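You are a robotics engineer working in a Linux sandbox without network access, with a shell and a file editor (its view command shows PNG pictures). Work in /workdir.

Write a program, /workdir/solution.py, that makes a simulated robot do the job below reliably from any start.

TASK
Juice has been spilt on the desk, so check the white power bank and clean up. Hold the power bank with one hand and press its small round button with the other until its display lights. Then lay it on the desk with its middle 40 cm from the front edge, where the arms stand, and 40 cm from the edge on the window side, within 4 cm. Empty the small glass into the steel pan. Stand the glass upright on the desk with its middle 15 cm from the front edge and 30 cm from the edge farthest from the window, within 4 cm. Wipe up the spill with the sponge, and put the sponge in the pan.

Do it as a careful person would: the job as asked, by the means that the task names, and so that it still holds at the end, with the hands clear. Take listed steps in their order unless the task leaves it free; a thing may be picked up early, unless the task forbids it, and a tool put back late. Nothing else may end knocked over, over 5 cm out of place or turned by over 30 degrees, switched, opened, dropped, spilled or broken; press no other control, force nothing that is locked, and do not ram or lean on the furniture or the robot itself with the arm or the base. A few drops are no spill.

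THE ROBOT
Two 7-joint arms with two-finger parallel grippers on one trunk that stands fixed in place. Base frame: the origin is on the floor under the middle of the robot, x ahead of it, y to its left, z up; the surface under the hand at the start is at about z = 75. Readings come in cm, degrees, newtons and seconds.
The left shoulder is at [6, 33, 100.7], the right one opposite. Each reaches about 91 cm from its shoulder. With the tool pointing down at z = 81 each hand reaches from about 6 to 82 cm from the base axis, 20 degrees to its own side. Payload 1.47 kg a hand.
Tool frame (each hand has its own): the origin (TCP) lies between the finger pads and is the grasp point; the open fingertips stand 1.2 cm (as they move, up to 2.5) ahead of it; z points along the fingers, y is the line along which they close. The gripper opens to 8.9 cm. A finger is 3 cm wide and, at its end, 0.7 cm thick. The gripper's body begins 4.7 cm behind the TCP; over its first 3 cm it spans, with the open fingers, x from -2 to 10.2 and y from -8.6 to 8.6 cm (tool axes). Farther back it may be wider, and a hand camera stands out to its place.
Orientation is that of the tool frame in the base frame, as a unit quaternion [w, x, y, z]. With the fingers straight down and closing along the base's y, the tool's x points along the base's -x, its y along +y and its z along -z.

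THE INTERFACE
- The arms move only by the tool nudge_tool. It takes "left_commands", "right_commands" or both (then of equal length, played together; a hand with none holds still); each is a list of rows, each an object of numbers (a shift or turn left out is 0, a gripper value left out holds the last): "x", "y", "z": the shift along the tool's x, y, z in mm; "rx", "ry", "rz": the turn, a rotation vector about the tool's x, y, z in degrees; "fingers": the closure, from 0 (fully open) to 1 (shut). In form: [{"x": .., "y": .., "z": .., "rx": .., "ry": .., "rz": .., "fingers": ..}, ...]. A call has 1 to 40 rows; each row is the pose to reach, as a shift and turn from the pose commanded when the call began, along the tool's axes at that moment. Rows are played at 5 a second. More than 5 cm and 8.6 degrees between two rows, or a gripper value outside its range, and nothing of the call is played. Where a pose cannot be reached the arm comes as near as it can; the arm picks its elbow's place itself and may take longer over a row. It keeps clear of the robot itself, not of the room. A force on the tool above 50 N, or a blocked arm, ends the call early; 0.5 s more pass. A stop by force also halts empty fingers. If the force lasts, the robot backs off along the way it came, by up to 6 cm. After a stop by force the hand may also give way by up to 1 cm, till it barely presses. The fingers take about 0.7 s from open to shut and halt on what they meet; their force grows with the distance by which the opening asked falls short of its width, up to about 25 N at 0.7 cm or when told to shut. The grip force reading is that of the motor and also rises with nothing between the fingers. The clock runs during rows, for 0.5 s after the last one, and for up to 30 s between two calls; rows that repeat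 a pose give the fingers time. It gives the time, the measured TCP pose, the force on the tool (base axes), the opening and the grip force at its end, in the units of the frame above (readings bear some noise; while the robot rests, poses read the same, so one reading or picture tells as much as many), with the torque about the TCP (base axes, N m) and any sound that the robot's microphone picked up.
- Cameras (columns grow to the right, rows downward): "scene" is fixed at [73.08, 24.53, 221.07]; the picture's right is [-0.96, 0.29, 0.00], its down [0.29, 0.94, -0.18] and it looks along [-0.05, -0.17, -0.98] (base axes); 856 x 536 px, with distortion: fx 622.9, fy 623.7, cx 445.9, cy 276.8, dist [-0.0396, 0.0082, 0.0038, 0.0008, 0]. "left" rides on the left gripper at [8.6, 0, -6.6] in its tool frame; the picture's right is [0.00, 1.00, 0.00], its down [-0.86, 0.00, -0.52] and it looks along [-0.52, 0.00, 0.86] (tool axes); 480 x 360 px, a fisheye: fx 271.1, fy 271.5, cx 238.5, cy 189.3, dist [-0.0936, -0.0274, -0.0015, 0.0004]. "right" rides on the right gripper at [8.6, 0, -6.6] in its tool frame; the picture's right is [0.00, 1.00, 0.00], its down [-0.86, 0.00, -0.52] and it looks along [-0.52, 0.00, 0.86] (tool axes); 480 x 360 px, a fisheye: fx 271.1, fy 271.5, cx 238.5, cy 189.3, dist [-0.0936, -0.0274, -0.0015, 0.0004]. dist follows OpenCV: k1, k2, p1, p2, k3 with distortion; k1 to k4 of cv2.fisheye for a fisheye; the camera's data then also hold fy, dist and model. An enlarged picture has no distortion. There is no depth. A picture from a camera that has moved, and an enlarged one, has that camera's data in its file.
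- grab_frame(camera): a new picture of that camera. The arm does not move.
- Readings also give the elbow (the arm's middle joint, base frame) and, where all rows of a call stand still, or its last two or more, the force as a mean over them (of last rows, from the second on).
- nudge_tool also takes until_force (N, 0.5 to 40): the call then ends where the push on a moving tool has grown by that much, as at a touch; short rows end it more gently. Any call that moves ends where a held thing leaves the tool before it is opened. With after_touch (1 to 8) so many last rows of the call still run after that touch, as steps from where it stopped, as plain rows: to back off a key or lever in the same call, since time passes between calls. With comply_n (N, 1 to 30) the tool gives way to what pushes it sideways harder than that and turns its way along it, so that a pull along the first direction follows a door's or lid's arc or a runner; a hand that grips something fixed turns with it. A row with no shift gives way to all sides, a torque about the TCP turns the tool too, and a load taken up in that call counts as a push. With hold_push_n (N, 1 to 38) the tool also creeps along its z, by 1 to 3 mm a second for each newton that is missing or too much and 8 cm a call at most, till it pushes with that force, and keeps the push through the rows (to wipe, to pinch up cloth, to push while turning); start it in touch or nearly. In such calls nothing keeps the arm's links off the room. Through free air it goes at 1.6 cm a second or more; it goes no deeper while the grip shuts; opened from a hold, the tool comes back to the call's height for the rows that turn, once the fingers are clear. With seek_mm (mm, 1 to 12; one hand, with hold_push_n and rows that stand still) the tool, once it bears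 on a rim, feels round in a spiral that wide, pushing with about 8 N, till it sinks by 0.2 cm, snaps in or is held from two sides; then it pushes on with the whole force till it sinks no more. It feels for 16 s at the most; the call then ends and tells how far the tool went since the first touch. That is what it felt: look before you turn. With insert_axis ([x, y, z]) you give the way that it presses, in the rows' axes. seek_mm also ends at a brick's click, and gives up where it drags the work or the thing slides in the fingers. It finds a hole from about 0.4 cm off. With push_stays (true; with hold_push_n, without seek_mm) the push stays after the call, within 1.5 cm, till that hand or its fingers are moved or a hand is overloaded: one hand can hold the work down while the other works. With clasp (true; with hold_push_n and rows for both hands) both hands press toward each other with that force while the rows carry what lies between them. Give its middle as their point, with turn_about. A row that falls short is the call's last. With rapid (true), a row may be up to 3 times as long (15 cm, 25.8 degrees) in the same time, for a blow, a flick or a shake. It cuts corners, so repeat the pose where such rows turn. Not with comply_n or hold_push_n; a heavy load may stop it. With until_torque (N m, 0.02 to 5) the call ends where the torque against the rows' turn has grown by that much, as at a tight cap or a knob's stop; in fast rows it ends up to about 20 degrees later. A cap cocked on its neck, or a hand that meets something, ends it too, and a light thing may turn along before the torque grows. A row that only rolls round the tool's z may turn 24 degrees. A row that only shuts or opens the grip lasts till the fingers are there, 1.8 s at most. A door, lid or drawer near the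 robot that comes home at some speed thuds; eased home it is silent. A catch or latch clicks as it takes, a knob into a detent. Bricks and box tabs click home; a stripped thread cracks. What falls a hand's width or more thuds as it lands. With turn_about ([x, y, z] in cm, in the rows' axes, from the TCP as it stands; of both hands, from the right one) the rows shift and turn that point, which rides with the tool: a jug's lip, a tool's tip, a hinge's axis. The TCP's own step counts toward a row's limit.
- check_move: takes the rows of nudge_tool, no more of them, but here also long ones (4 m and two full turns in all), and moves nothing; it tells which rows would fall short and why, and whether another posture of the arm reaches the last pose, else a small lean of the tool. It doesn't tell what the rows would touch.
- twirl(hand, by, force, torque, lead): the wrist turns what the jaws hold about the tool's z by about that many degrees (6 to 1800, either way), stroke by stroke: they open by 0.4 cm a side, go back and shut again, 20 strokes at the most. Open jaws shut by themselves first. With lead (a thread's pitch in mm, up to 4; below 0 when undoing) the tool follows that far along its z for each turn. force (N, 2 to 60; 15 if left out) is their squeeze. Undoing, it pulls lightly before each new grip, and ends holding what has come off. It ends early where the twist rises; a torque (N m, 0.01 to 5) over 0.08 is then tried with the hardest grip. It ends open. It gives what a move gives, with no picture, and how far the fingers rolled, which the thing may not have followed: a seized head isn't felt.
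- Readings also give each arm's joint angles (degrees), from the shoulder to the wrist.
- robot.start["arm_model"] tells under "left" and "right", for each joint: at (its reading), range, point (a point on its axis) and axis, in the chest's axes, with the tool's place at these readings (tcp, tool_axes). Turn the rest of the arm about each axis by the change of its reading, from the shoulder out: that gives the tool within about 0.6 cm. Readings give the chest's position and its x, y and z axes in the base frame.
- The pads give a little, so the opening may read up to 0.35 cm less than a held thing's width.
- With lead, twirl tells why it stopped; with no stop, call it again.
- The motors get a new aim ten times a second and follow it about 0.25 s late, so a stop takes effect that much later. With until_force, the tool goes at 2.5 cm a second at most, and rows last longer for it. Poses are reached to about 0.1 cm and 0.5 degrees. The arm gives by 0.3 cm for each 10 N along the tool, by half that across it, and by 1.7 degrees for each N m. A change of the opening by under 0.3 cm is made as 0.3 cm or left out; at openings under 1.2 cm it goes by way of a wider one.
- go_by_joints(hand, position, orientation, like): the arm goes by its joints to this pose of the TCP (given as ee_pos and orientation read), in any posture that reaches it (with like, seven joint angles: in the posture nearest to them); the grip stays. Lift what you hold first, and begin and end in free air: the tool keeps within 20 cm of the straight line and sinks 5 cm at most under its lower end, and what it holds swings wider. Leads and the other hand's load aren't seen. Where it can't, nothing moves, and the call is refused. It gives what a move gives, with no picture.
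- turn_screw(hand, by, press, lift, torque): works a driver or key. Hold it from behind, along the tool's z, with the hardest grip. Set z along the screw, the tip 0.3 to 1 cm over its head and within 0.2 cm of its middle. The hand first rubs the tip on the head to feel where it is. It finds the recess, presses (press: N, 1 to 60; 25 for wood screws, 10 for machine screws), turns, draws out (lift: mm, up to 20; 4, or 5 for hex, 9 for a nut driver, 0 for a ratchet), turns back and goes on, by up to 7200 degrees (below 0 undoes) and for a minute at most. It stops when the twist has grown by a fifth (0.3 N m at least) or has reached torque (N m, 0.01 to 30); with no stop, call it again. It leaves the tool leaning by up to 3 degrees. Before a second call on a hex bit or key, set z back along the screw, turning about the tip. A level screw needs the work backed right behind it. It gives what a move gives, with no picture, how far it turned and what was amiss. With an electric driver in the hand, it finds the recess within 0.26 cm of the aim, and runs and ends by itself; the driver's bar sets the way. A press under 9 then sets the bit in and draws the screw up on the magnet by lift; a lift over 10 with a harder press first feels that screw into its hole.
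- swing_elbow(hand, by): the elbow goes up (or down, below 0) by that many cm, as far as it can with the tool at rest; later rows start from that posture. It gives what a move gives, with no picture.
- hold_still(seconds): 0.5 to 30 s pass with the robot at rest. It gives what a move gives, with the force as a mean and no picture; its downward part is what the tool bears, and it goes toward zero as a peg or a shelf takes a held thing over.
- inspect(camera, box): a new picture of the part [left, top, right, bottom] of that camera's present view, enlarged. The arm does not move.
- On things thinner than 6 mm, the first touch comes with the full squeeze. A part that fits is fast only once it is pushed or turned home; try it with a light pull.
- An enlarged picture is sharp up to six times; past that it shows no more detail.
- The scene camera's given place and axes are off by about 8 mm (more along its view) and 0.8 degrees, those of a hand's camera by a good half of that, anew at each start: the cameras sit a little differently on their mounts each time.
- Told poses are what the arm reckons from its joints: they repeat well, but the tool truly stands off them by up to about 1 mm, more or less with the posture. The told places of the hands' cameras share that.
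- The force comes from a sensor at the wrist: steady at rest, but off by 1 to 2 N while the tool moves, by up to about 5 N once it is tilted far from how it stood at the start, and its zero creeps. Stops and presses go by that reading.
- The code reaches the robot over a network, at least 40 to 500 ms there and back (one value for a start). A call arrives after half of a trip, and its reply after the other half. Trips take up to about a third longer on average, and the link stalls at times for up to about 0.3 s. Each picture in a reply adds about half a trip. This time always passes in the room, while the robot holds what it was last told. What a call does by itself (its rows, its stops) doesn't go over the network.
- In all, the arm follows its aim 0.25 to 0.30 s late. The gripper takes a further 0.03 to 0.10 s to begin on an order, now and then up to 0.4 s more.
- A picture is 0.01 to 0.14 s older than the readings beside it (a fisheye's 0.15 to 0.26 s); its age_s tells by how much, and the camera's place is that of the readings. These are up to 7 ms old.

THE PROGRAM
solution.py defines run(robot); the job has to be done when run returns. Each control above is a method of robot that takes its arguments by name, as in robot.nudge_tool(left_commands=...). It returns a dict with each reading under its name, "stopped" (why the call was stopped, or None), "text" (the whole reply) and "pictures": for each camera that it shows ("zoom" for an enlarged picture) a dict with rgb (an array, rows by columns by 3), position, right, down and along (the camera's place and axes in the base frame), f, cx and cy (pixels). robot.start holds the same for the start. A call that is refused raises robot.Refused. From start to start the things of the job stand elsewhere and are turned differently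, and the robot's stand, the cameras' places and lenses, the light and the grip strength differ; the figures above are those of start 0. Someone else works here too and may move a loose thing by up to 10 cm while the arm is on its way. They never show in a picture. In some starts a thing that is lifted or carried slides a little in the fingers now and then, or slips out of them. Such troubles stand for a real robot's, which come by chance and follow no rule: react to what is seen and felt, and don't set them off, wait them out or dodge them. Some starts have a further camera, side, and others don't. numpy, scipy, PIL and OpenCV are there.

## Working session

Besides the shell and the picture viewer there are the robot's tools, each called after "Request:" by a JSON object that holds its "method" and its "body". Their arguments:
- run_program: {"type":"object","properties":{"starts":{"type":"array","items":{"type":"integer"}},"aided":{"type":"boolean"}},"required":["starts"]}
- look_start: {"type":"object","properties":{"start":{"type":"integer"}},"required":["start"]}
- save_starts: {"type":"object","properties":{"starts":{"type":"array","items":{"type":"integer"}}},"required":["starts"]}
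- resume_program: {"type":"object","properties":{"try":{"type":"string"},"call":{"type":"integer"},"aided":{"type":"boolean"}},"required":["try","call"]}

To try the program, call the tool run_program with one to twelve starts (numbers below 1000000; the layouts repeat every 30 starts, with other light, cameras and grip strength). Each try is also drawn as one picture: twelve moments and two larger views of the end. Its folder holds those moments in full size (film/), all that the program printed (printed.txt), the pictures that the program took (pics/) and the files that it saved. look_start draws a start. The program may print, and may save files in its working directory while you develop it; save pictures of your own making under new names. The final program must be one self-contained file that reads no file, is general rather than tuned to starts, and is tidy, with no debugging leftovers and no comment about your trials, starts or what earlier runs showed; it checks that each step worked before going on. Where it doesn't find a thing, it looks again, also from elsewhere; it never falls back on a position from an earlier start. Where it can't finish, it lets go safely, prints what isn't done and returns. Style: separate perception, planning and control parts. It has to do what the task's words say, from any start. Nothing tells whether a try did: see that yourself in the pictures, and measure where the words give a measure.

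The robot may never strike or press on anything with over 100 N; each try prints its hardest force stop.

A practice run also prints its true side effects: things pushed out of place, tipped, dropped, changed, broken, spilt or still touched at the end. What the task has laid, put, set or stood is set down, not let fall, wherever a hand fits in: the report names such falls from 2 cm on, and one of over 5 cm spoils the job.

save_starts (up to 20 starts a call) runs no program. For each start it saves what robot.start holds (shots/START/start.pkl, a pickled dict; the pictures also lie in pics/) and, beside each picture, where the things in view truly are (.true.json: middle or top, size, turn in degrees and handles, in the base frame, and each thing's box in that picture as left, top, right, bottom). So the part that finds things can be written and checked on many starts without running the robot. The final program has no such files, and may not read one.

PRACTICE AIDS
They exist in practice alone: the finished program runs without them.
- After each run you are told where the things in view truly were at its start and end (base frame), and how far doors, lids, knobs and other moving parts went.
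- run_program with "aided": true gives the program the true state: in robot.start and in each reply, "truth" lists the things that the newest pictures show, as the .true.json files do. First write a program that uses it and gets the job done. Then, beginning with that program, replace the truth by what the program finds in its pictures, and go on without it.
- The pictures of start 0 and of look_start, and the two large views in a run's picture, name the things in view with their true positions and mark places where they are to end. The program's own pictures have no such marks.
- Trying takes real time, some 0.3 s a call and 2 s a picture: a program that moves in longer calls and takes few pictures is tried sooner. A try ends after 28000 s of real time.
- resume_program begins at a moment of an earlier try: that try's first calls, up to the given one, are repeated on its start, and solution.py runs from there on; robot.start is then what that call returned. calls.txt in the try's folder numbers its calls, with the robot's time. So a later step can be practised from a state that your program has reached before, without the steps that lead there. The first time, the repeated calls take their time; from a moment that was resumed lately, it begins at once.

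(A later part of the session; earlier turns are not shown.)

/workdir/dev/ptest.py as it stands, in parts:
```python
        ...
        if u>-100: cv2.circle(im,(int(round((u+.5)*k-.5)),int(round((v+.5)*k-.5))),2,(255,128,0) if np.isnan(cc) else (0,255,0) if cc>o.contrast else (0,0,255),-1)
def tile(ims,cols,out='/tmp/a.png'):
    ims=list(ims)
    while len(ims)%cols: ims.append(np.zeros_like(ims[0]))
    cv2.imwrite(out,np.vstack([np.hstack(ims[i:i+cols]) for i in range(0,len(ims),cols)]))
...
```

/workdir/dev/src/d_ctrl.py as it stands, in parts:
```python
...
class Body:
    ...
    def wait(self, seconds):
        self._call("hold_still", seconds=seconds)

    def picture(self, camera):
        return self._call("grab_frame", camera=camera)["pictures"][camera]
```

View /workdir/runs/015_start321/film.png

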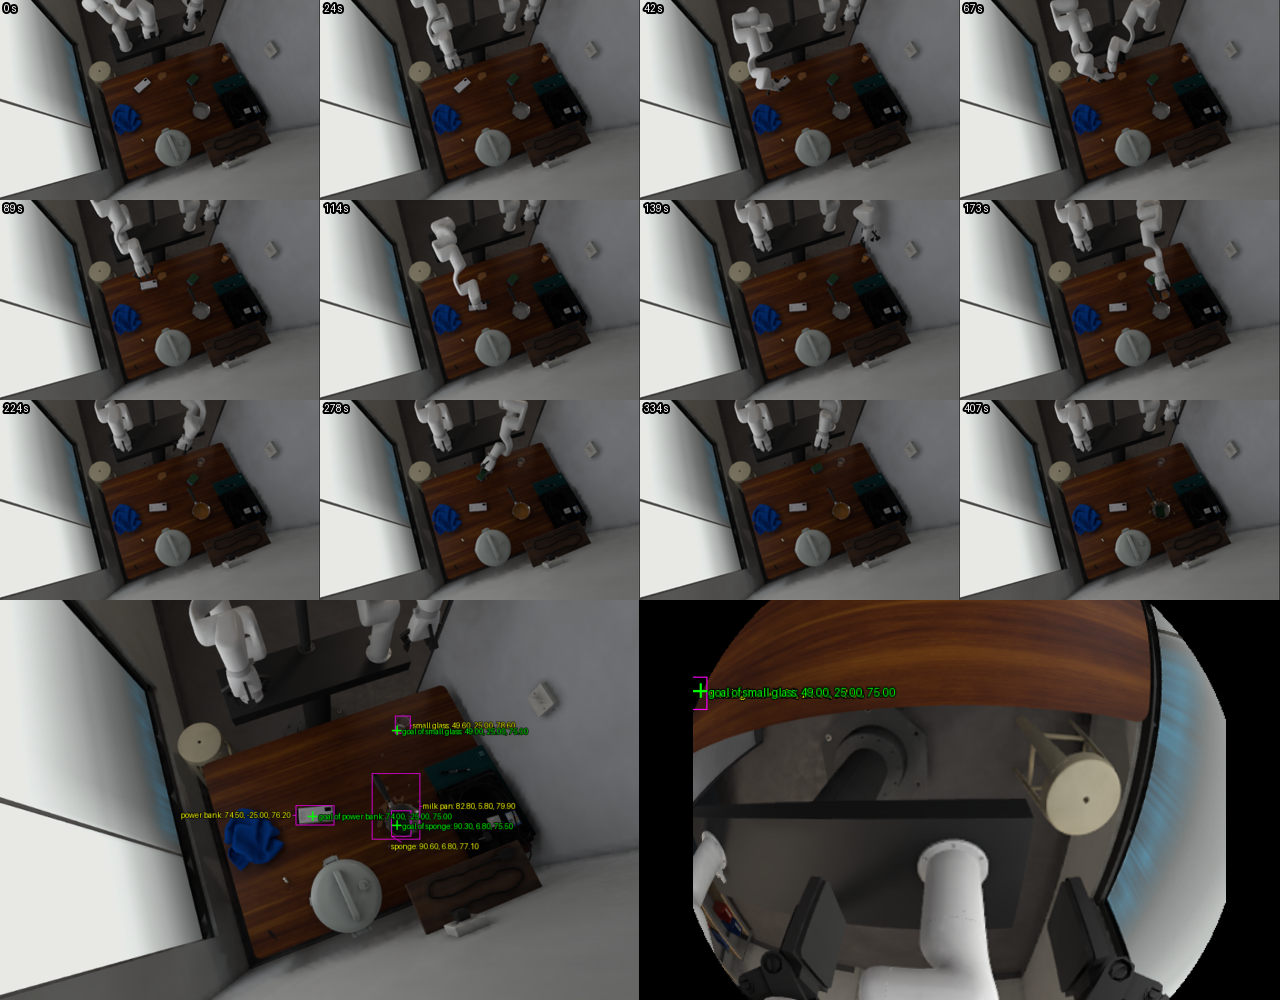

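```bash
cd /workdir; cat > dev/proof.py <<'P'
import sys,glob,os,cv2,numpy as np,json
def proof(run):
    calls=[l.split() for l in open(run+'/calls.txt') if l[0].isdigit()]
    pics=sorted(p for p in glob.glob(run+'/pics/*.png') if not os.path.basename(p).startswith('000'))
    grabs=[i for i,c in enumerate(calls) if c[3]=='grab_frame']
    assert len(grabs)==len(pics),(len(grabs),len(pics))
    holds=[i for i,c in enumerate(calls) if c[3]=='hold_still']
    after=[k for k,g in enumerate(grabs) if g-2 in holds]
    return pics,after
rows=[]
for run in sorted(glob.glob('runs/'+sys.argv[1]+'_start*'),key=lambda r:int(r.split('start')[1])):
    pics,after=proof(run)
    k=after[-1] if after else 0
    ims=[]
    for p in (pics[k-1],pics[k]):
        im=cv2.imread(p); im=np.clip(im*(140/np.percentile(im,90)),0,255).astype(np.uint8)
        ims.append(cv2.resize(im[100:340,120:360],(240,240)))
    im=np.hstack(ims); cv2.putText(im,run.split('start')[1]+' x%d'%len(after),(4,16),0,0.55,(0,255,0),2); rows.append(im)
while len(rows)%3: rows.append(rows[0]*0)
cv2.imwrite('/tmp/a.png',np.vstack([np.hstack(rows[i:i+3]) for i in range(0,len(rows),3)]))
rows=[]
for run in sorted(glob.glob('runs/'+sys.argv[1]+'_start*'),key=lambda r:int(r.split('start')[1])):
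    pics,after=proof(run)
    ims=[]
    for p in (sorted(glob.glob(run+'/film/*.png'))[0],sorted(glob.glob(run+'/film/*.png'))[-1]):
        im=cv2.imread(p); h,w=im.shape[:2]; im=im[int(h*.1):int(h*.85),int(w*.27):int(w*.8)]
        im=(255*(im/255.)**0.7).astype(np.uint8); ims.append(cv2.resize(im,(330,292),interpolation=cv2.INTER_AREA))
    im=np.hstack(ims); cv2.putText(im,run.split('start')[1],(4,16),0,0.55,(0,255,0),2); rows.append(im)
while len(rows)%6: rows.append(rows[0]*0)
for j,n in enumerate('bc'):
    if len(rows)>6*j: cv2.imwrite(f'/tmp/{n}.png',np.vstack([np.hstack(rows[i:i+2]) for i in range(6*j,6*j+6,2)]))
P
python3 dev/proof.py 015
```

```text
(no output)
```

View /tmp/a.png

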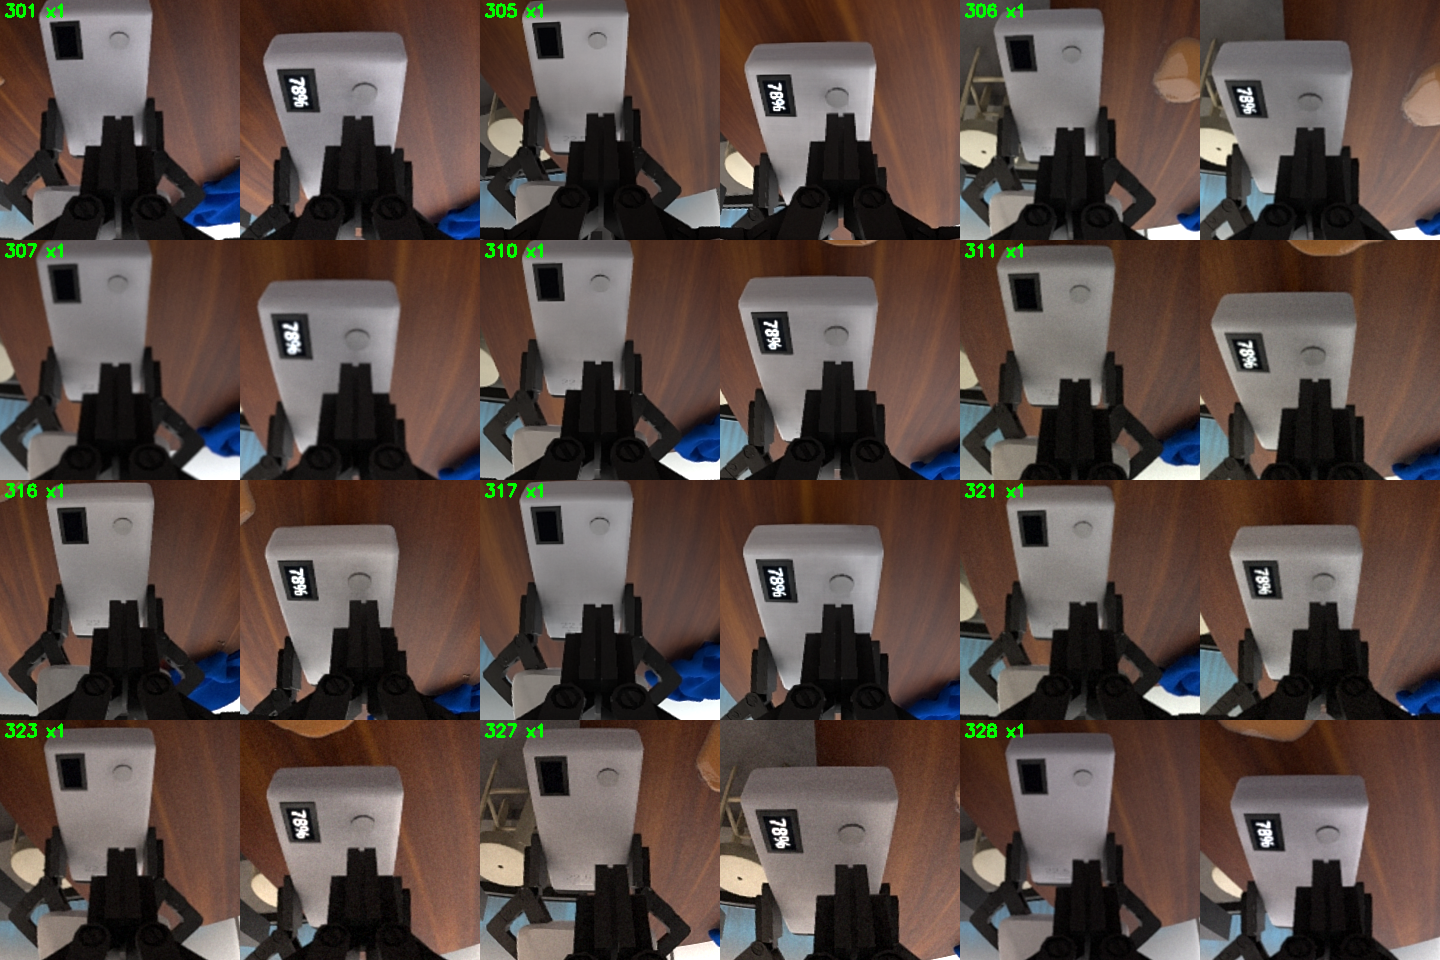

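View /tmp/b.png

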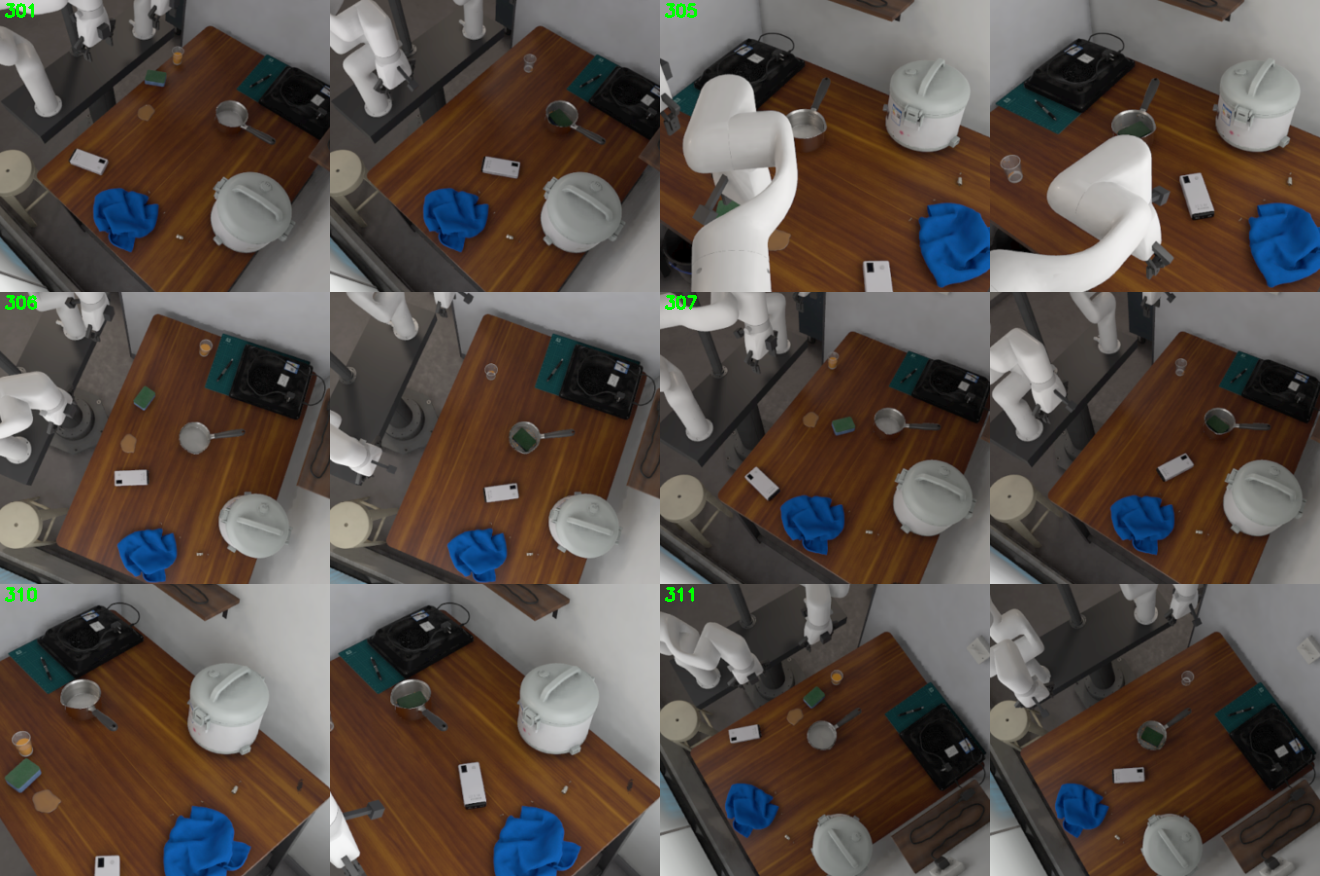

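View /tmp/c.png

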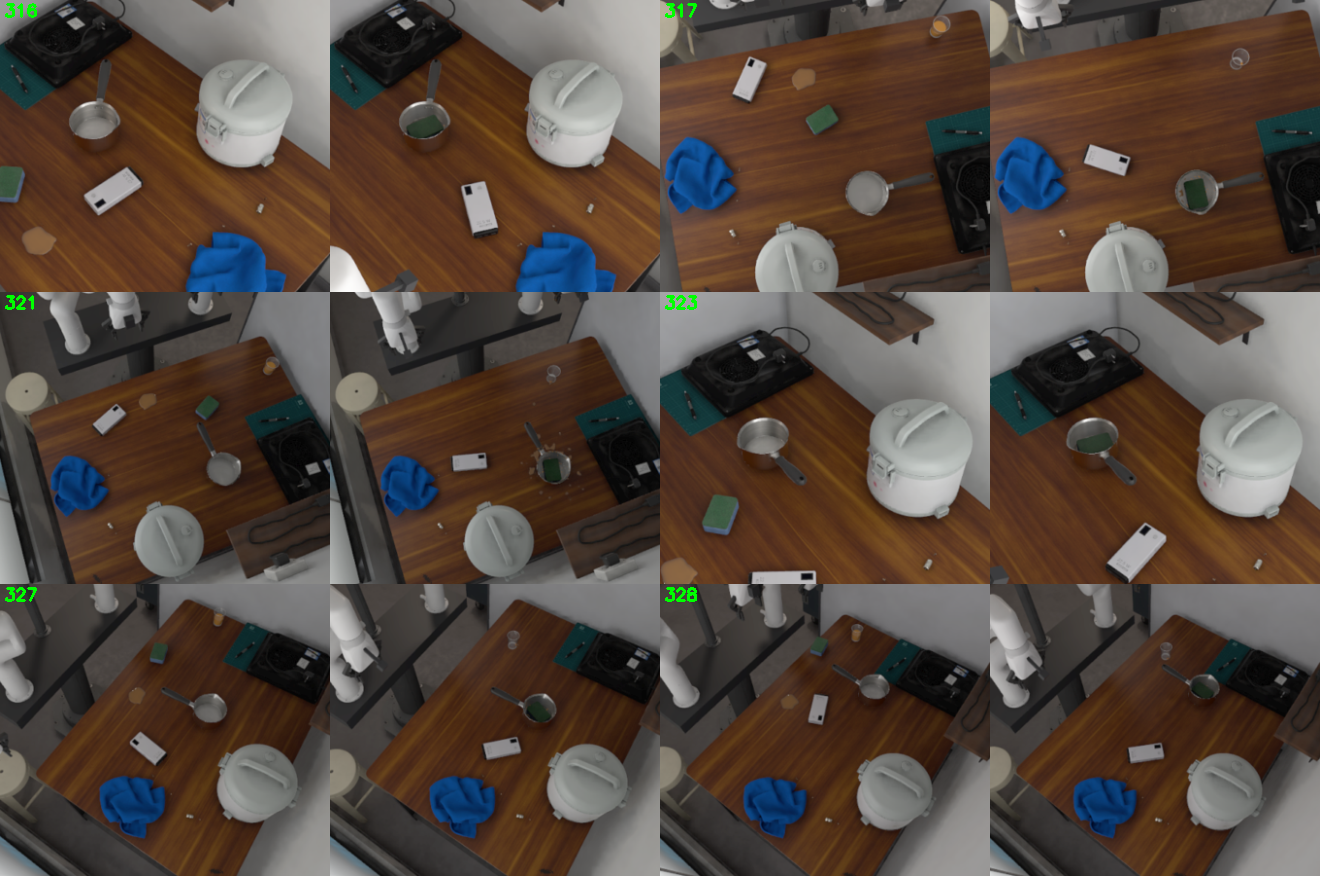

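```bash
cd /workdir; ls runs/015_start321/pics | grep png | tr '\n' ' '; sed -n 95,180p runs/015_start321/calls.txt | tr '\n' ';'; python3 - <<'P'
import cv2,glob,numpy as np,os
ps=sorted(glob.glob('runs/015_start321/pics/*.png'))[-16:]
ims=[]
for p in ps:
    im=cv2.imread(p); im=(255*(im/255.)**0.7).astype(np.uint8); im=cv2.resize(im,(400,300)); cv2.putText(im,os.path.basename(p),(4,16),0,0.5,(0,255,0),1); ims.append(im)
cv2.imwrite('/tmp/a.png',np.vstack([np.hstack(ims[i:i+4]) for i in range(0,16,4)]))
P
```

```text
000_left.png 000_right.png 000_scene.png 000_side.png 001_left.png 002_right.png 006_left.png 011_right.png 016_right.png 018_right.png 022_right.png 035_left.png 042_left.png 058_right.png 060_right.png 063_right.png 066_right.png 083_right.png 086_left.png 089_left.png 093_left.png 096_left.png 108_left.png 128_left.png 130_left.png 134_right.png 137_left.png 140_left.png 144_left.png 166_left.png 177_left.png 180_left.png 183_left.png 186_left.png 195_left.png 204_left.png 207_right.png 211_left.png 213_left.png 95 221.1 s go_by_joints;96 223.5 s go_by_joints;97 225.7 s go_by_joints;98 226.2 s grab_frame;99 229.6 s go_by_joints;100 230.0 s grab_frame;101 233.7 s go_by_joints;102 236.1 s go_by_joints;103 236.5 s grab_frame;104 239.0 s go_by_joints;105 241.6 s go_by_joints;106 242.1 s grab_frame;107 245.3 s go_by_joints;108 247.8 s go_by_joints;109 248.2 s grab_frame;110 249.7 s nudge_tool;111 252.4 s nudge_tool;112 252.8 s grab_frame;113 254.2 s nudge_tool;114 257.5 s nudge_tool;115 261.5 s nudge_tool;116 263.5 s nudge_tool;117 264.2 s check_move;118 267.6 s nudge_tool;119 270.0 s nudge_tool;120 275.2 s nudge_tool;121 276.7 s nudge_tool;122 278.1 s nudge_tool;123 279.3 s nudge_tool;124 285.8 s nudge_tool;125 292.2 s nudge_tool;126 296.8 s nudge_tool;127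 299.2 s nudge_tool;128 299.8 s check_move;129 302.7 s nudge_tool;130 304.0 s nudge_tool;131 304.4 s grab_frame;132 306.2 s nudge_tool;133 306.7 s check_move;134 308.8 s nudge_tool;135 315.1 s nudge_tool;136 319.7 s nudge_tool;137 322.4 s nudge_tool;138 325.0 s go_by_joints;139 327.6 s go_by_joints;140 330.5 s go_by_joints;141 331.0 s grab_frame;142 334.1 s go_by_joints;143 334.6 s grab_frame;144 339.4 s go_by_joints;145 342.0 s go_by_joints;146 342.5 s grab_frame;147 344.0 s nudge_tool;148 346.7 s nudge_tool;149 347.1 s grab_frame;150 348.6 s nudge_tool;151 351.6 s nudge_tool;152 355.5 s nudge_tool;153 357.5 s nudge_tool;154 358.3 s check_move;155 361.2 s nudge_tool;156 364.3 s nudge_tool;157 364.7 s grab_frame;158 366.9 s nudge_tool;159 374.9 s nudge_tool;160 378.1 s nudge_tool;161 379.9 s nudge_tool;162 383.2 s nudge_tool;163 385.9 s nudge_tool;164 388.3 s go_by_joints;165 388.8 s grab_frame;166 391.9 s go_by_joints;167 394.3 s go_by_joints;168 394.8 s grab_frame;169 397.4 s go_by_joints;170 399.8 s go_by_joints;171 400.2 s grab_frame;172 403.4 s go_by_joints;173 403.9 s grab_frame;174 407.1 s go_by_joints;
```

View /tmp/a.png

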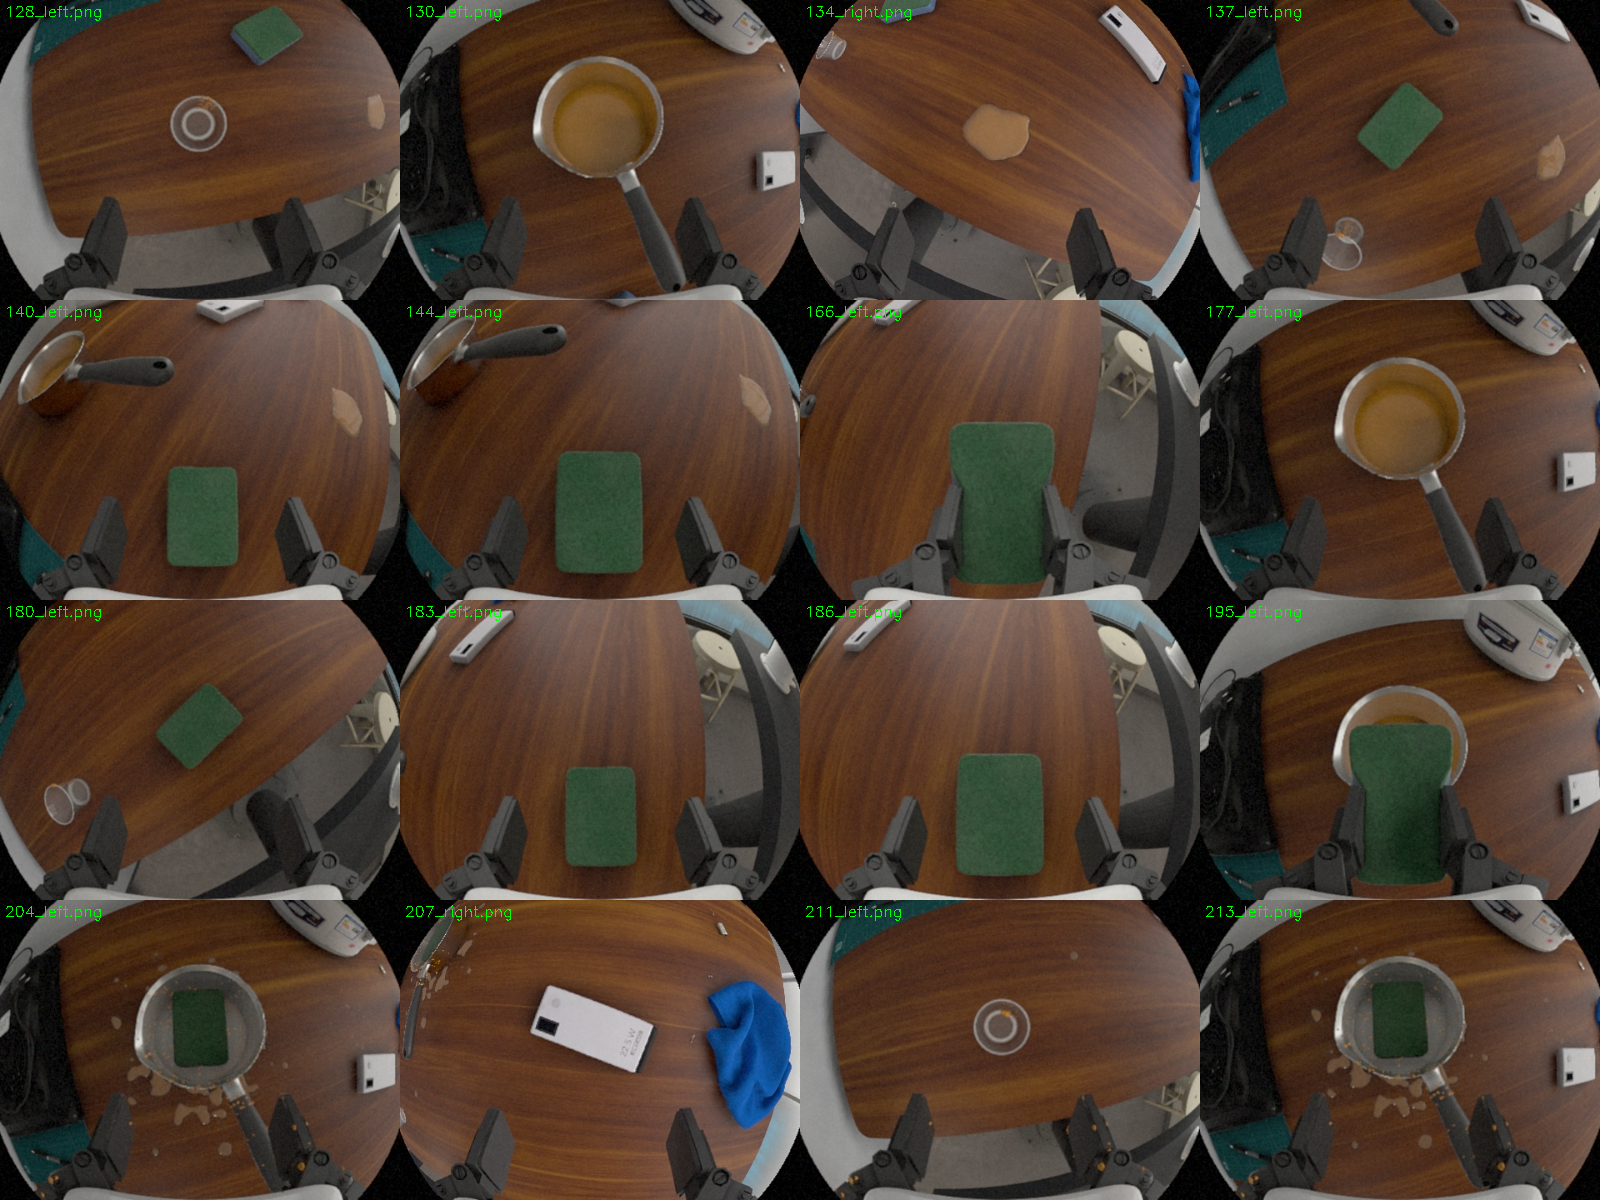

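```bash
cd /workdir; cat > dev/pans.py <<'P'
import cv2,glob,numpy as np,os,sys
ims=[]
for pat in sys.argv[1:]:
  for run in sorted(glob.glob('runs/'+pat+'_start*'),key=lambda r:int(r.split('start')[1])):
    p=sorted(glob.glob(run+'/pics/*.png'))[-1]
    im=cv2.imread(p); im=np.clip(im*(150/np.percentile(im,90)),0,255).astype(np.uint8); im=im[20:290,105:375]; cv2.putText(im,run[5:].replace('_start',' '),(4,16),0,0.5,(0,255,0),1); ims.append(im)
while len(ims)%6: ims.append(ims[0]*0)
cv2.imwrite('/tmp/a.png',np.vstack([np.hstack(ims[i:i+6]) for i in range(0,len(ims),6)]))
P
python3 dev/pans.py 014 015
```

```text
(no output)
```

View /tmp/a.png

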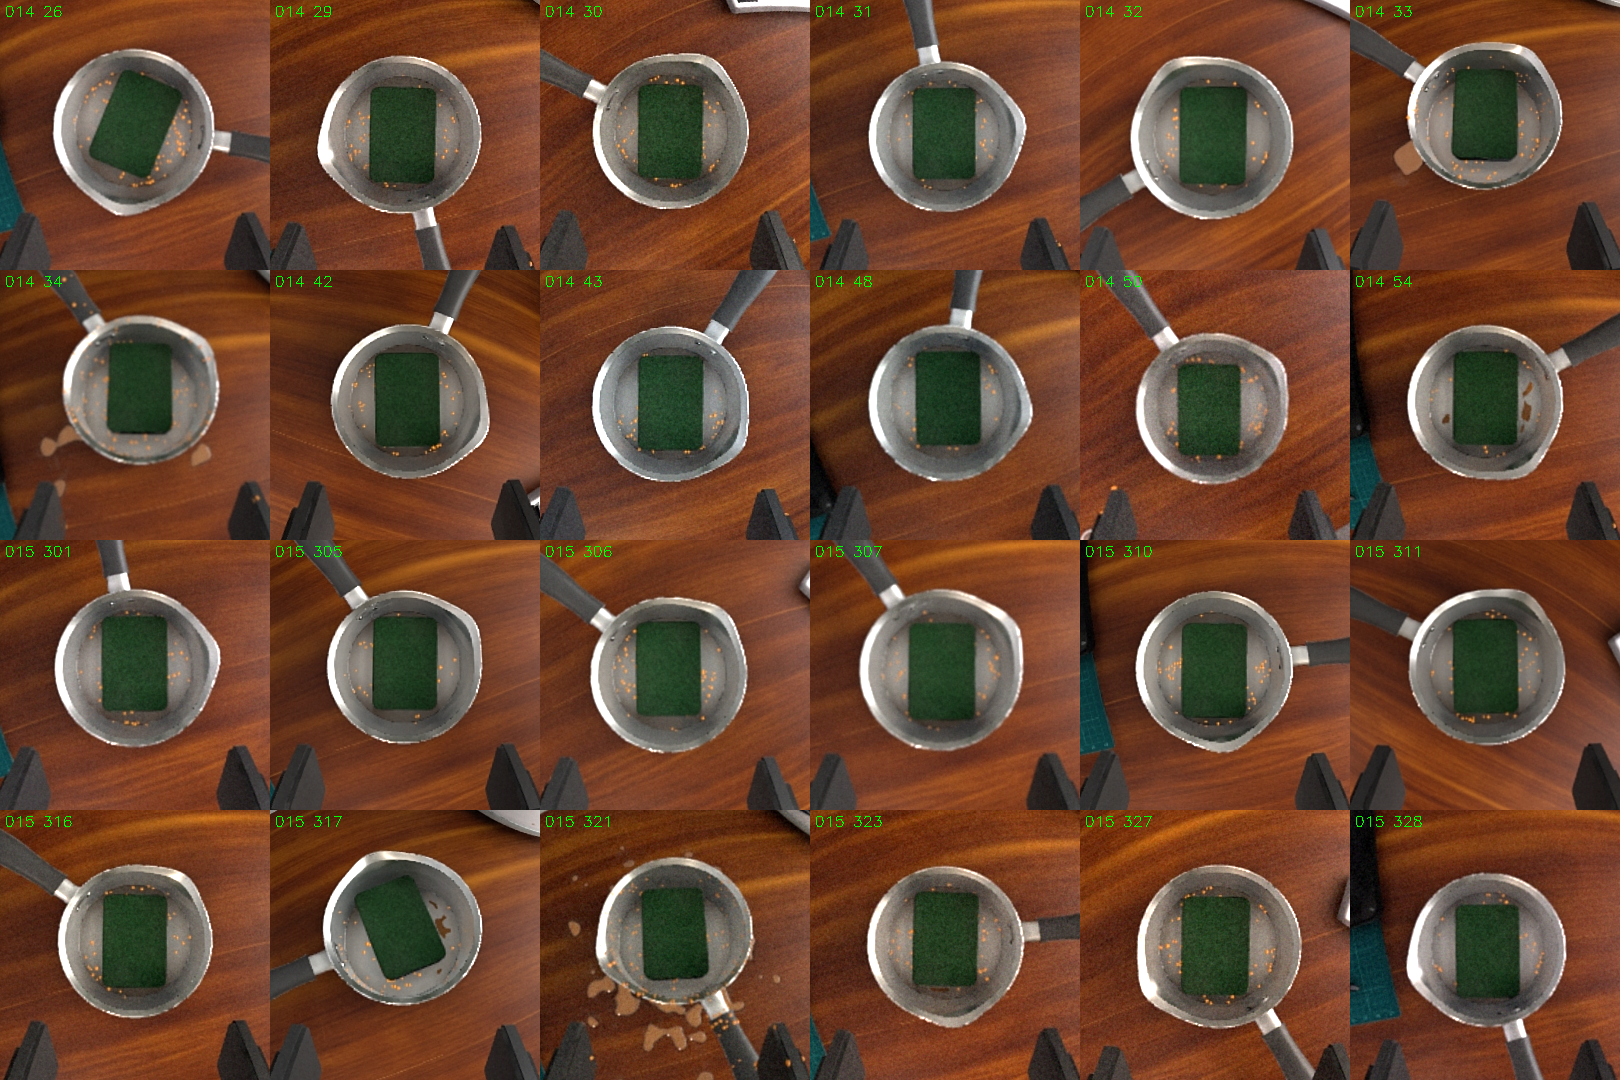

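```bash
cd /workdir; for s in 33 34 54 42 26; do echo == $s; grep "stow_sponge" runs/014_start$s/trace.txt | cut -c1-230 | sed 's/clean_up>stow_sponge//'; done
```

```text
== 33
114 >bring_to_pan>carry nudge l t 285.7 [68.34, 5.74, 97.14] F [-1.3, 1.0, -0.9] gap 4.41 5.0 q [29, 21, -6, 104, 4, 21, -5] 
115 >bring_to_pan>carry nudge l t 288.6 [80.81, 9.74, 91.76] F [-1.8, 1.4, -1.8] gap 4.41 5.2 q [19, 43, -1, 88, 9, -1, -8] 
116 >bring_to_pan PIC left 22
117  nudge l t 291.4 [88.45, 7.41, 88.84] F [-1.9, 1.2, -1.4] gap 4.41 5.0 q [19, 65, -4, 53, 8, 12, -5] 
118  nudge l t 299.6 [88.41, 7.35, 80.79] F [-1.5, 1.0, -1.0] gap 4.41 5.4 q [19, 75, -3, 48, 8, 6, -4] stopped in row 36 (left hand): the force on the tool changed by as much as was asked; the 
119  nudge l t 303.3 [88.45, 7.36, 80.92] F [-0.2, 0.5, 1.1] gap 6.81 0.2 q [19, 75, -3, 48, 8, 7, -4] 
120  nudge l t 305.2 [88.38, 7.38, 81.78] F [-1.9, 1.6, -1.7] gap 6.81 0.0 q [19, 73, -3, 50, 8, 7, -4] 
121 >let_go nudge l t 308.2 [88.39, 7.39, 81.8] F [-1.8, 1.2, -1.8] gap 8.01 0.0 q [19, 73, -3, 50, 8, 7, -4] 
122 >let_go nudge l t 311.1 [88.42, 7.39, 90.79] F [-1.9, 1.0, -2.0] gap 8.01 0.2 q [20, 63, -4, 54, 7, 13, -4] 
== 34
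113 >bring_to_pan>carry nudge l t 231.8 [63.85, 8.85, 97.27] F [1.3, 1.6, -1.5] gap 4.35 6.7 q [18, 13, 5, 111, -4, 28, -1] 
114 >bring_to_pan>carry nudge l t 234.6 [80.9, 16.08, 93.52] F [0.3, 3.0, -1.7] gap 4.35 5.9 q [12, 38, 1, 90, -2, 6, 1] 
115 >bring_to_pan>carry nudge l t 235.5 [80.83, 16.08, 91.7] F [1.0, 2.8, -1.5] gap 4.35 6.1 q [12, 40, 0, 90, -2, 5, 1] 
116 >bring_to_pan PIC left 22
117  nudge l t 237.6 [88.7, 14.21, 88.51] F [1.1, 3.4, -1.7] gap 4.35 6.7 q [13, 61, 0, 58, -2, 16, 2] 
118  nudge l t 245.3 [88.73, 14.3, 80.49] F [1.3, 2.8, -1.3] gap 4.35 6.6 q [12, 70, 1, 54, -2, 11, 1] stopped in row 35 (left hand): the force on the tool changed by as much as was asked; the 
119  nudge l t 248.2 [88.64, 14.26, 80.65] F [3.0, 2.5, 1.6] gap 6.72 0.0 q [12, 70, 1, 55, -2, 10, 1] 
120  nudge l t 249.7 [88.55, 14.32, 81.47] F [1.3, 2.9, -1.5] gap 6.75 0.0 q [12, 69, 1, 56, -2, 11, 1] 
121 >let_go nudge l t 252.8 [88.55, 14.33, 81.45] F [1.2, 3.0, -1.3] gap 8.12 0.1 q [12, 69, 1, 56, -2, 10, 1] 
122 >let_go nudge l t 255.3 [88.58, 14.36, 90.53] F [1.5, 3.2, -2.0] gap 8.12 0.0 q [12, 59, 1, 58, -2, 18, 1] 
== 54
113 >bring_to_pan>carry nudge l t 253.5 [63.33, 11.94, 97.23] F [-0.3, 0.2, 0.3] gap 4.4 6.8 q [17, 13, 3, 107, -1, 39, -2] 
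114 >bring_to_pan>carry nudge l t 256.2 [75.4, 19.53, 91.72] F [-0.1, -0.2, -0.5] gap 4.4 6.6 q [12, 32, -1, 93, 0, 28, 0] 
115 >bring_to_pan PIC left 22
116  nudge l t 258.6 [83.43, 17.92, 88.71] F [-0.2, 0.2, 0.2] gap 4.4 6.4 q [11, 52, 0, 63, 0, 37, 0] 
117  nudge l t 267.1 [83.38, 17.91, 79.47] F [0.6, 0.3, 1.1] gap 4.4 7.3 q [11, 60, 0, 65, 0, 27, 0] 
118  nudge l t 270.6 [83.39, 17.9, 79.61] F [1.5, -0.6, 3.4] gap 6.73 0.0 q [11, 60, 0, 65, 0, 27, 0] 
119  nudge l t 272.4 [83.27, 17.97, 80.4] F [-0.3, 0.5, -0.1] gap 6.85 0.1 q [11, 58, 0, 66, 0, 27, 0] 
120 >let_go nudge l t 275.1 [83.29, 17.93, 80.35] F [0.0, 0.1, -0.2] gap 8.03 0.0 q [11, 59, 0, 66, 0, 28, 0] 
121 >let_go nudge l t 277.8 [83.29, 17.9, 89.37] F [-0.3, 0.3, -0.3] gap 8.03 0.1 q [11, 51, 0, 64, 0, 37, 0] 
== 42
111 >bring_to_pan>carry swing r t 227.3 [36.28, -23.23, 97.23] F [-0.5, 0.4, -0.6] gap 4.44 6.2 q [28, -38, -9, 151, -7, 59, 6] 
113 >bring_to_pan>carry nudge r t 230.5 [58.94, -15.95, 97.28] F [-0.5, 0.0, -0.3] gap 4.44 6.3 q [30, 6, -12, 113, 2, 47, -2] 
114 >bring_to_pan>carry nudge r t 233.0 [72.37, -11.7, 91.82] F [-0.6, 0.1, -0.2] gap 4.44 6.5 q [25, 35, -10, 83, 8, 45, -4] 
115 >bring_to_pan PIC right 22
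116  nudge r t 235.1 [80.05, -9.32, 88.78] F [-0.2, -0.1, -0.6] gap 4.44 7.1 q [21, 60, -8, 45, 8, 58, -3] 
117  nudge r t 243.4 [80.07, -9.34, 79.47] F [-0.3, 0.1, 0.0] gap 4.44 6.5 q [21, 64, -7, 52, 8, 46, -4] 
118  nudge r t 246.8 [80.1, -9.3, 79.5] F [-0.5, 0.5, 0.0] gap 6.85 0.1 q [21, 64, -7, 52, 8, 46, -4] 
119  nudge r t 248.3 [80.08, -9.32, 80.48] F [-0.9, -0.1, -0.4] gap 6.85 0.0 q [21, 64, -7, 52, 8, 47, -4] 
120 >let_go nudge r t 250.8 [80.08, -9.3, 80.53] F [-0.7, 0.1, -0.1] gap 7.84 0.2 q [21, 64, -7, 52, 8, 47, -4] 
121 >let_go nudge r t 253.3 [80.15, -9.34, 89.51] F [-0.5, 0.3, -0.4] gap 7.84 0.0 q [21, 59, -8, 45, 7, 58, -3] 
== 26
111 >bring_to_pan>carry nudge l t 213.0 [65.98, 8.41, 97.18] F [-0.4, -0.5, 0.0] gap 4.36 6.9 q [33, 21, -15, 96, 17, 45, -29] 
112 >bring_to_pan>carry nudge l t 215.6 [76.89, 17.06, 91.73] F [-0.7, 0.0, -0.1] gap 4.36 6.3 q [18, 38, -10, 82, 28, 39, -45] 
113 >bring_to_pan PIC left 22
114  nudge l t 217.4 [83.27, 12.0, 88.72] F [-0.5, -0.2, -0.1] gap 4.36 5.8 q [17, 59, -9, 50, 26, 48, -37] 
115  nudge l t 225.6 [83.42, 11.97, 79.5] F [0.4, -0.2, 1.5] gap 4.36 6.7 q [18, 67, -9, 51, 30, 40, -41] 
116  nudge l t 228.6 [83.43, 11.98, 79.58] F [-0.1, -0.3, 2.5] gap 6.77 0.1 q [18, 67, -9, 51, 30, 39, -41] 
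117  nudge l t 230.0 [83.34, 11.93, 80.41] F [-0.5, 0.3, 0.0] gap 6.8 0.1 q [18, 66, -9, 52, 30, 40, -41] 
118 >let_go nudge l t 233.0 [83.34, 11.95, 80.38] F [-0.5, 0.3, 0.0] gap 8.14 0.1 q [18, 66, -9, 52, 30, 40, -41] 
119 >let_go nudge l t 235.4 [83.36, 12.06, 89.43] F [-0.3, 0.1, -0.6] gap 8.14 0.1 q [18, 59, -11, 49, 27, 49, -37] 
```

```bash
cd /workdir/dev; cat ptest.py; cat plantest.py | head -80
```

```text
import sys,glob,pickle,time,warnings; sys.path.insert(0,"/workdir/dev"); warnings.simplefilter("ignore")
from copy import copy
for f in ('a_base','b_eyes','c_plan','d_ctrl'): exec(open(f'/workdir/dev/src/{f}.py').read())
np.set_printoptions(precision=2,suppress=True,linewidth=170)
def tthing(name,T):
    T={t['name']:t for t in T or []}
    if name=='bank' and 'power bank' in T: return Thing(T['power bank']['centre'],T['power bank']['yaw']+180)
    if name=='glass' and 'small glass' in T: return Thing(T['small glass']['centre'])
    if name=='sponge' and 'sponge' in T:
        c=np.array(T['sponge']['corners']); return Thing(T['sponge']['centre'],azimuth(max([c[1]-c[0],c[2]-c[1]],key=np.linalg.norm)))
    if name=='pan' and 'spare pan' in T and 'milk pan' in T:
        p=np.array(T['spare pan']['top']); return Thing(p,azimuth(np.array(T['milk pan']['centre'])-p))
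def pic(e):
    p=dict(e['pic']); p['rgb']=cv2.imdecode(p['png'],1); return p
def runs(pat='01[01]*'):
    for f in sorted(glob.glob(f'/workdir/runs/{pat}/log.pkl')): yield f.split('start')[-1].split('/')[0],pickle.load(open(f,'rb'))
class FakeRobot:
    def __init__(s,start): s.start=start
def draw(view,outline,pose,im,col=(0,255,0),k=1):
    p=transform(pose,outline.points); n=outline.normals@pose[:3,:3].T
    p[:,2]-=((n*(view.position-p)).sum(1)>0)*outline.walls
    for u,v in zip(*view.project(p)):
        if u>-100: cv2.circle(im,(int(round((u+.5)*k-.5)),int(round((v+.5)*k-.5))),1,col,-1)
def show(view,k=1): return cv2.resize((255*(view.lens['rgb'][:,:,::-1]/255.)**.7).astype(np.uint8),None,fx=k,fy=k,interpolation=cv2.INTER_CUBIC)
def mounts(D,upto=99,verbose=False):
    b=Body(FakeRobot(D['start'])); M={h:Mount() for h in HANDS}; out={h:[] for h in HANDS}
    for h in HANDS: M[h].learn(D['start']['pictures'][h],b.pose(h)); out[h].append(M[h].correction)
    for e in D['log'][:upto]:
        b.reading=e['reading']; h=e['cam']
        if b.gap(h)>8.8 and e['where'].endswith('look_at'): M[h].learn(pic(e),b.pose(h)); out[h].append(M[h].correction)
    return {h:np.array(o) for h,o in out.items()}
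def draw2(view,o,pose,im,k=1):
    p=transform(pose,o.points); n=o.normals@pose[:3,:3].T
    p[:,2]-=((n*(view.position-p)).sum(1)>0)*o.walls
    c=o.contrasts(view,pose[None],max(0.2,2*view.pixel_size(pose[:3,3])))[0]
    for u,v,cc in zip(*view.project(p),c):
        if u>-100: cv2.circle(im,(int(round((u+.5)*k-.5)),int(round((v+.5)*k-.5))),2,(255,128,0) if np.isnan(cc) else (0,255,0) if cc>o.contrast else (0,0,255),-1)
def tile(ims,cols,out='/tmp/a.png'):
    ims=list(ims)
    while len(ims)%cols: ims.append(np.zeros_like(ims[0]))
    cv2.imwrite(out,np.vstack([np.hstack(ims[i:i+cols]) for i in range(0,len(ims),cols)]))
def survey_views(D,n=4):
    b=Body(FakeRobot(D['start'])); sc=Scene(); ey=Eyes(b,sc); vs=[]
    if D['log'][0]['where']!='survey': vs=[ey.view(h,D['start']['pictures'][h]) for h in HANDS]
    for e in D['log']:
        if len(vs)>=n or not e['where'].startswith('survey'): break
        b.reading=e['reading']; vs.append(ey.view(e['cam'],pic(e)))
    return b,sc,ey,vs
"""planner-level dry run on all layouts"""
import sys,pickle,json,time,glob
exec(open('/workdir/dev/src/a_base.py').read()); exec(open('/workdir/dev/src/c_plan.py').read())
np.set_printoptions(precision=1,suppress=True,linewidth=160)
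class Body:
    def __init__(s,d):
        s.models={h:ArmModel(d,h) for h in HANDS}; s.q={h:np.radians(d[h+'_joint angles']) for h in HANDS}; s.g={h:FULL_GAP for h in HANDS}
    def posture(s,h): return s.q[h]
    def gap(s,h): return s.g[h]
    def pose(s,h): return s.models[h].forward(s.q[h])[0][0]
class Clut:
    def __init__(s,d): s.d=d
    def distances(s,p):
        d=s.d; cy=(d.far+d.window)/2
        cl=np.hypot(p[...,0]-d.front-40.6,p[...,1]-d.window-12)-12
        mat=prism_distance(d.front+36-p[...,0],d.far-29-p[...,1])
        ck=np.hypot(p[...,0]-d.front-75,p[...,1]-cy+18)-16
        return prism_distance(np.minimum(cl,mat),p[...,2]-82),prism_distance(ck,p[...,2]-107)
def truth(n):
    T={}
    for f in glob.glob(f'/workdir/shots/{n}/pics/*.true.json'):
        d=json.load(open(f))
        for t in (d if isinstance(d,list) else d['things']): T[t['name']]=t
    return T
def setup(n):
    d=pickle.load(open(f'/workdir/shots/{n}/start.pkl','rb')); T=truth(n); sc=Scene(); top=T['repair desk']['top']
    sc.desk=Desk(top[0]-43.2,top[1]-60,top[1]+60); sc.clutter=Clut(sc.desk)
    c=np.array(T['sponge']['corners']); e=max([c[1]-c[0],c[2]-c[1]],key=np.linalg.norm)
    pan=np.array(T['spare pan']['top'])
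    sc.things=dict(bank=Thing(T['power bank']['centre'],T['power bank']['yaw']+180),glass=Thing(T['small glass']['centre']),sponge=Thing(T['sponge']['centre'],azimuth(e)),
      pan=Thing(pan,azimuth(np.array(T['milk pan']['centre'])-pan)),spill=Thing([sc.desk.front+14,top[1]-7]))
    b=Body(d); return b,sc,Planner(b,sc)
def desc(r): return 'none' if r is None else '%.1f'%r.cost+(' sw%d'%r.swing if r.swing else '')
def one(n):
    b,sc,P=setup(n); out=[]; t0=time.time()
    def go(h,r,tag):
        if r is None: out.append(tag+' NONE'); raise Setback(tag)
        w=P.way(h,r.start); b.q[h]=r.end; out.append(f'{tag} {desc(r)}'+(f' via{len(w)-1}' if len(w)>1 else ''))
    def ca(h,r,tag):
        if r is None: out.append(tag+' NONE'); raise Setback(tag)
        b.q[h]=r.end; out.append(f'{tag} {desc(r)}')
    def up(h,dz):
        m=b.models[h]; b.q[h]=m.solve(shifted(b.pose(h),dz*UP)[None],b.q[h][None],8)[0][0]
    nx=lambda g:next(g,None)
    def rest(h): r=nx(P.routes(h,P.rests(h))); P.way(h,r.start); b.q[h]=r.end
    for h in HANDS: rest(h)
    try:
        r=nx(r for r in P.routes('right',P.grasps('bank',sc.things['bank'],bank_grips(True)),ignore=('bank',)) if any(P.carries('right',P.presentations('right',r.note[0].grip),after=r)))
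        go('right',r,'bank[%s]'%(r and int(grip_tilt(r.note[0].grip)))); g=r.note[0].grip; sc.held['right']=Hold('bank',g); b.g['right']=6.6; up('right',4)
        for r in P.carries('right',P.presentations('right',g),gap=6.6):
            bank=r.keys[-1]@np.linalg.inv(g); p=nx(P.routes('left',P.presses(bank),gap=0,beside=r.end,ignore=('bank',)))
            if p: break
        ca('right',r,'show'); b.g['left']=0; go('left',p,'press%s'%(p and p.note,)); up('left',6); rest('left'); b.g['left']=FULL_GAP
        r=nx(P.carries('right',P.layings(g,P.goal_spots('bank')))); ca('right',r,'lay'); sc.things['bank']=r.note[1]; sc.held['right']=None; up('right',9); rest('right')
    except Setback as e: out.append(str(e)); sc.held['right']=None; sc.things['bank']=Thing(sc.desk.goal('bank'))
    try:
        h='left'; r=nx(r for r in P.routes(h,P.grasps('glass',sc.things['glass'],glass_grips(True)),ignore=('glass',)) if any(P.carries(h,P.pours(h,r.note[0].grip),gap=5.6,after=r)))
        go(h,r,'| glass[%s]'%(r and int(grip_tilt(r.note[0].grip)))); g=r.note[0].grip; sc.held[h]=Hold('glass',g); up(h,4)
        r=nx(P.carries(h,P.pours(h,g),gap=5.6)); ca(h,r,'pour')
        for k in densify(r.keys[::-1][:9],3,10): b.q[h]=b.models[h].solve(k[None],b.q[h][None],3)[0][0]
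        r=nx(P.carries(h,P.layings(g,P.goal_spots('glass')))); ca(h,r,'stand'); sc.things['glass']=r.note[1]; sc.held[h]=None; up(h,9); rest(h)
    except Setback as e: out.append(str(e)); sc.held[h]=None; sc.things['glass']=Thing(sc.desk.goal('glass')); 
    try:
        res=[]
        for h in HANDS:
            for r in P.routes(h,P.grasps('sponge',sc.things['sponge'],sponge_grips()),ignore=('sponge',)):
                g=r.note[0].grip; s=nx(P.routes(h,P.stowings(h,g),gap=6.5,hold=Hold('sponge',g),hollow=True,ignore=('sponge',)))
                if s: res.append((r.cost+s.cost,h,r))
        _,h,r=min(res,key=lambda v:v[0]) if res else (0,'left',None)
        go(h,r,'| sponge[%s %s]'%(h,r and int(grip_tilt(r.note[0].grip)))); g=r.note[0].grip; sc.held[h]=Hold('sponge',g); up(h,4)
        r=nx(P.carries(h,P.wipes(g),gap=4.5,ignore=('spill',))); ca(h,r,'wipe'); up(h,4)
        r=nx(P.carries(h,P.stowings(h,g),gap=6.5,hollow=True,ignore=('spill',))); ca(h,r,'stow[%s]'%(r and r.note[1]))
    except Setback as e: out.append(str(e))
    print(n,'%.0fs'%(time.time()-t0),', '.join(out),flush=True)
if __name__=='__main__':
    for n in map(int,sys.argv[1:]): one(n)
```

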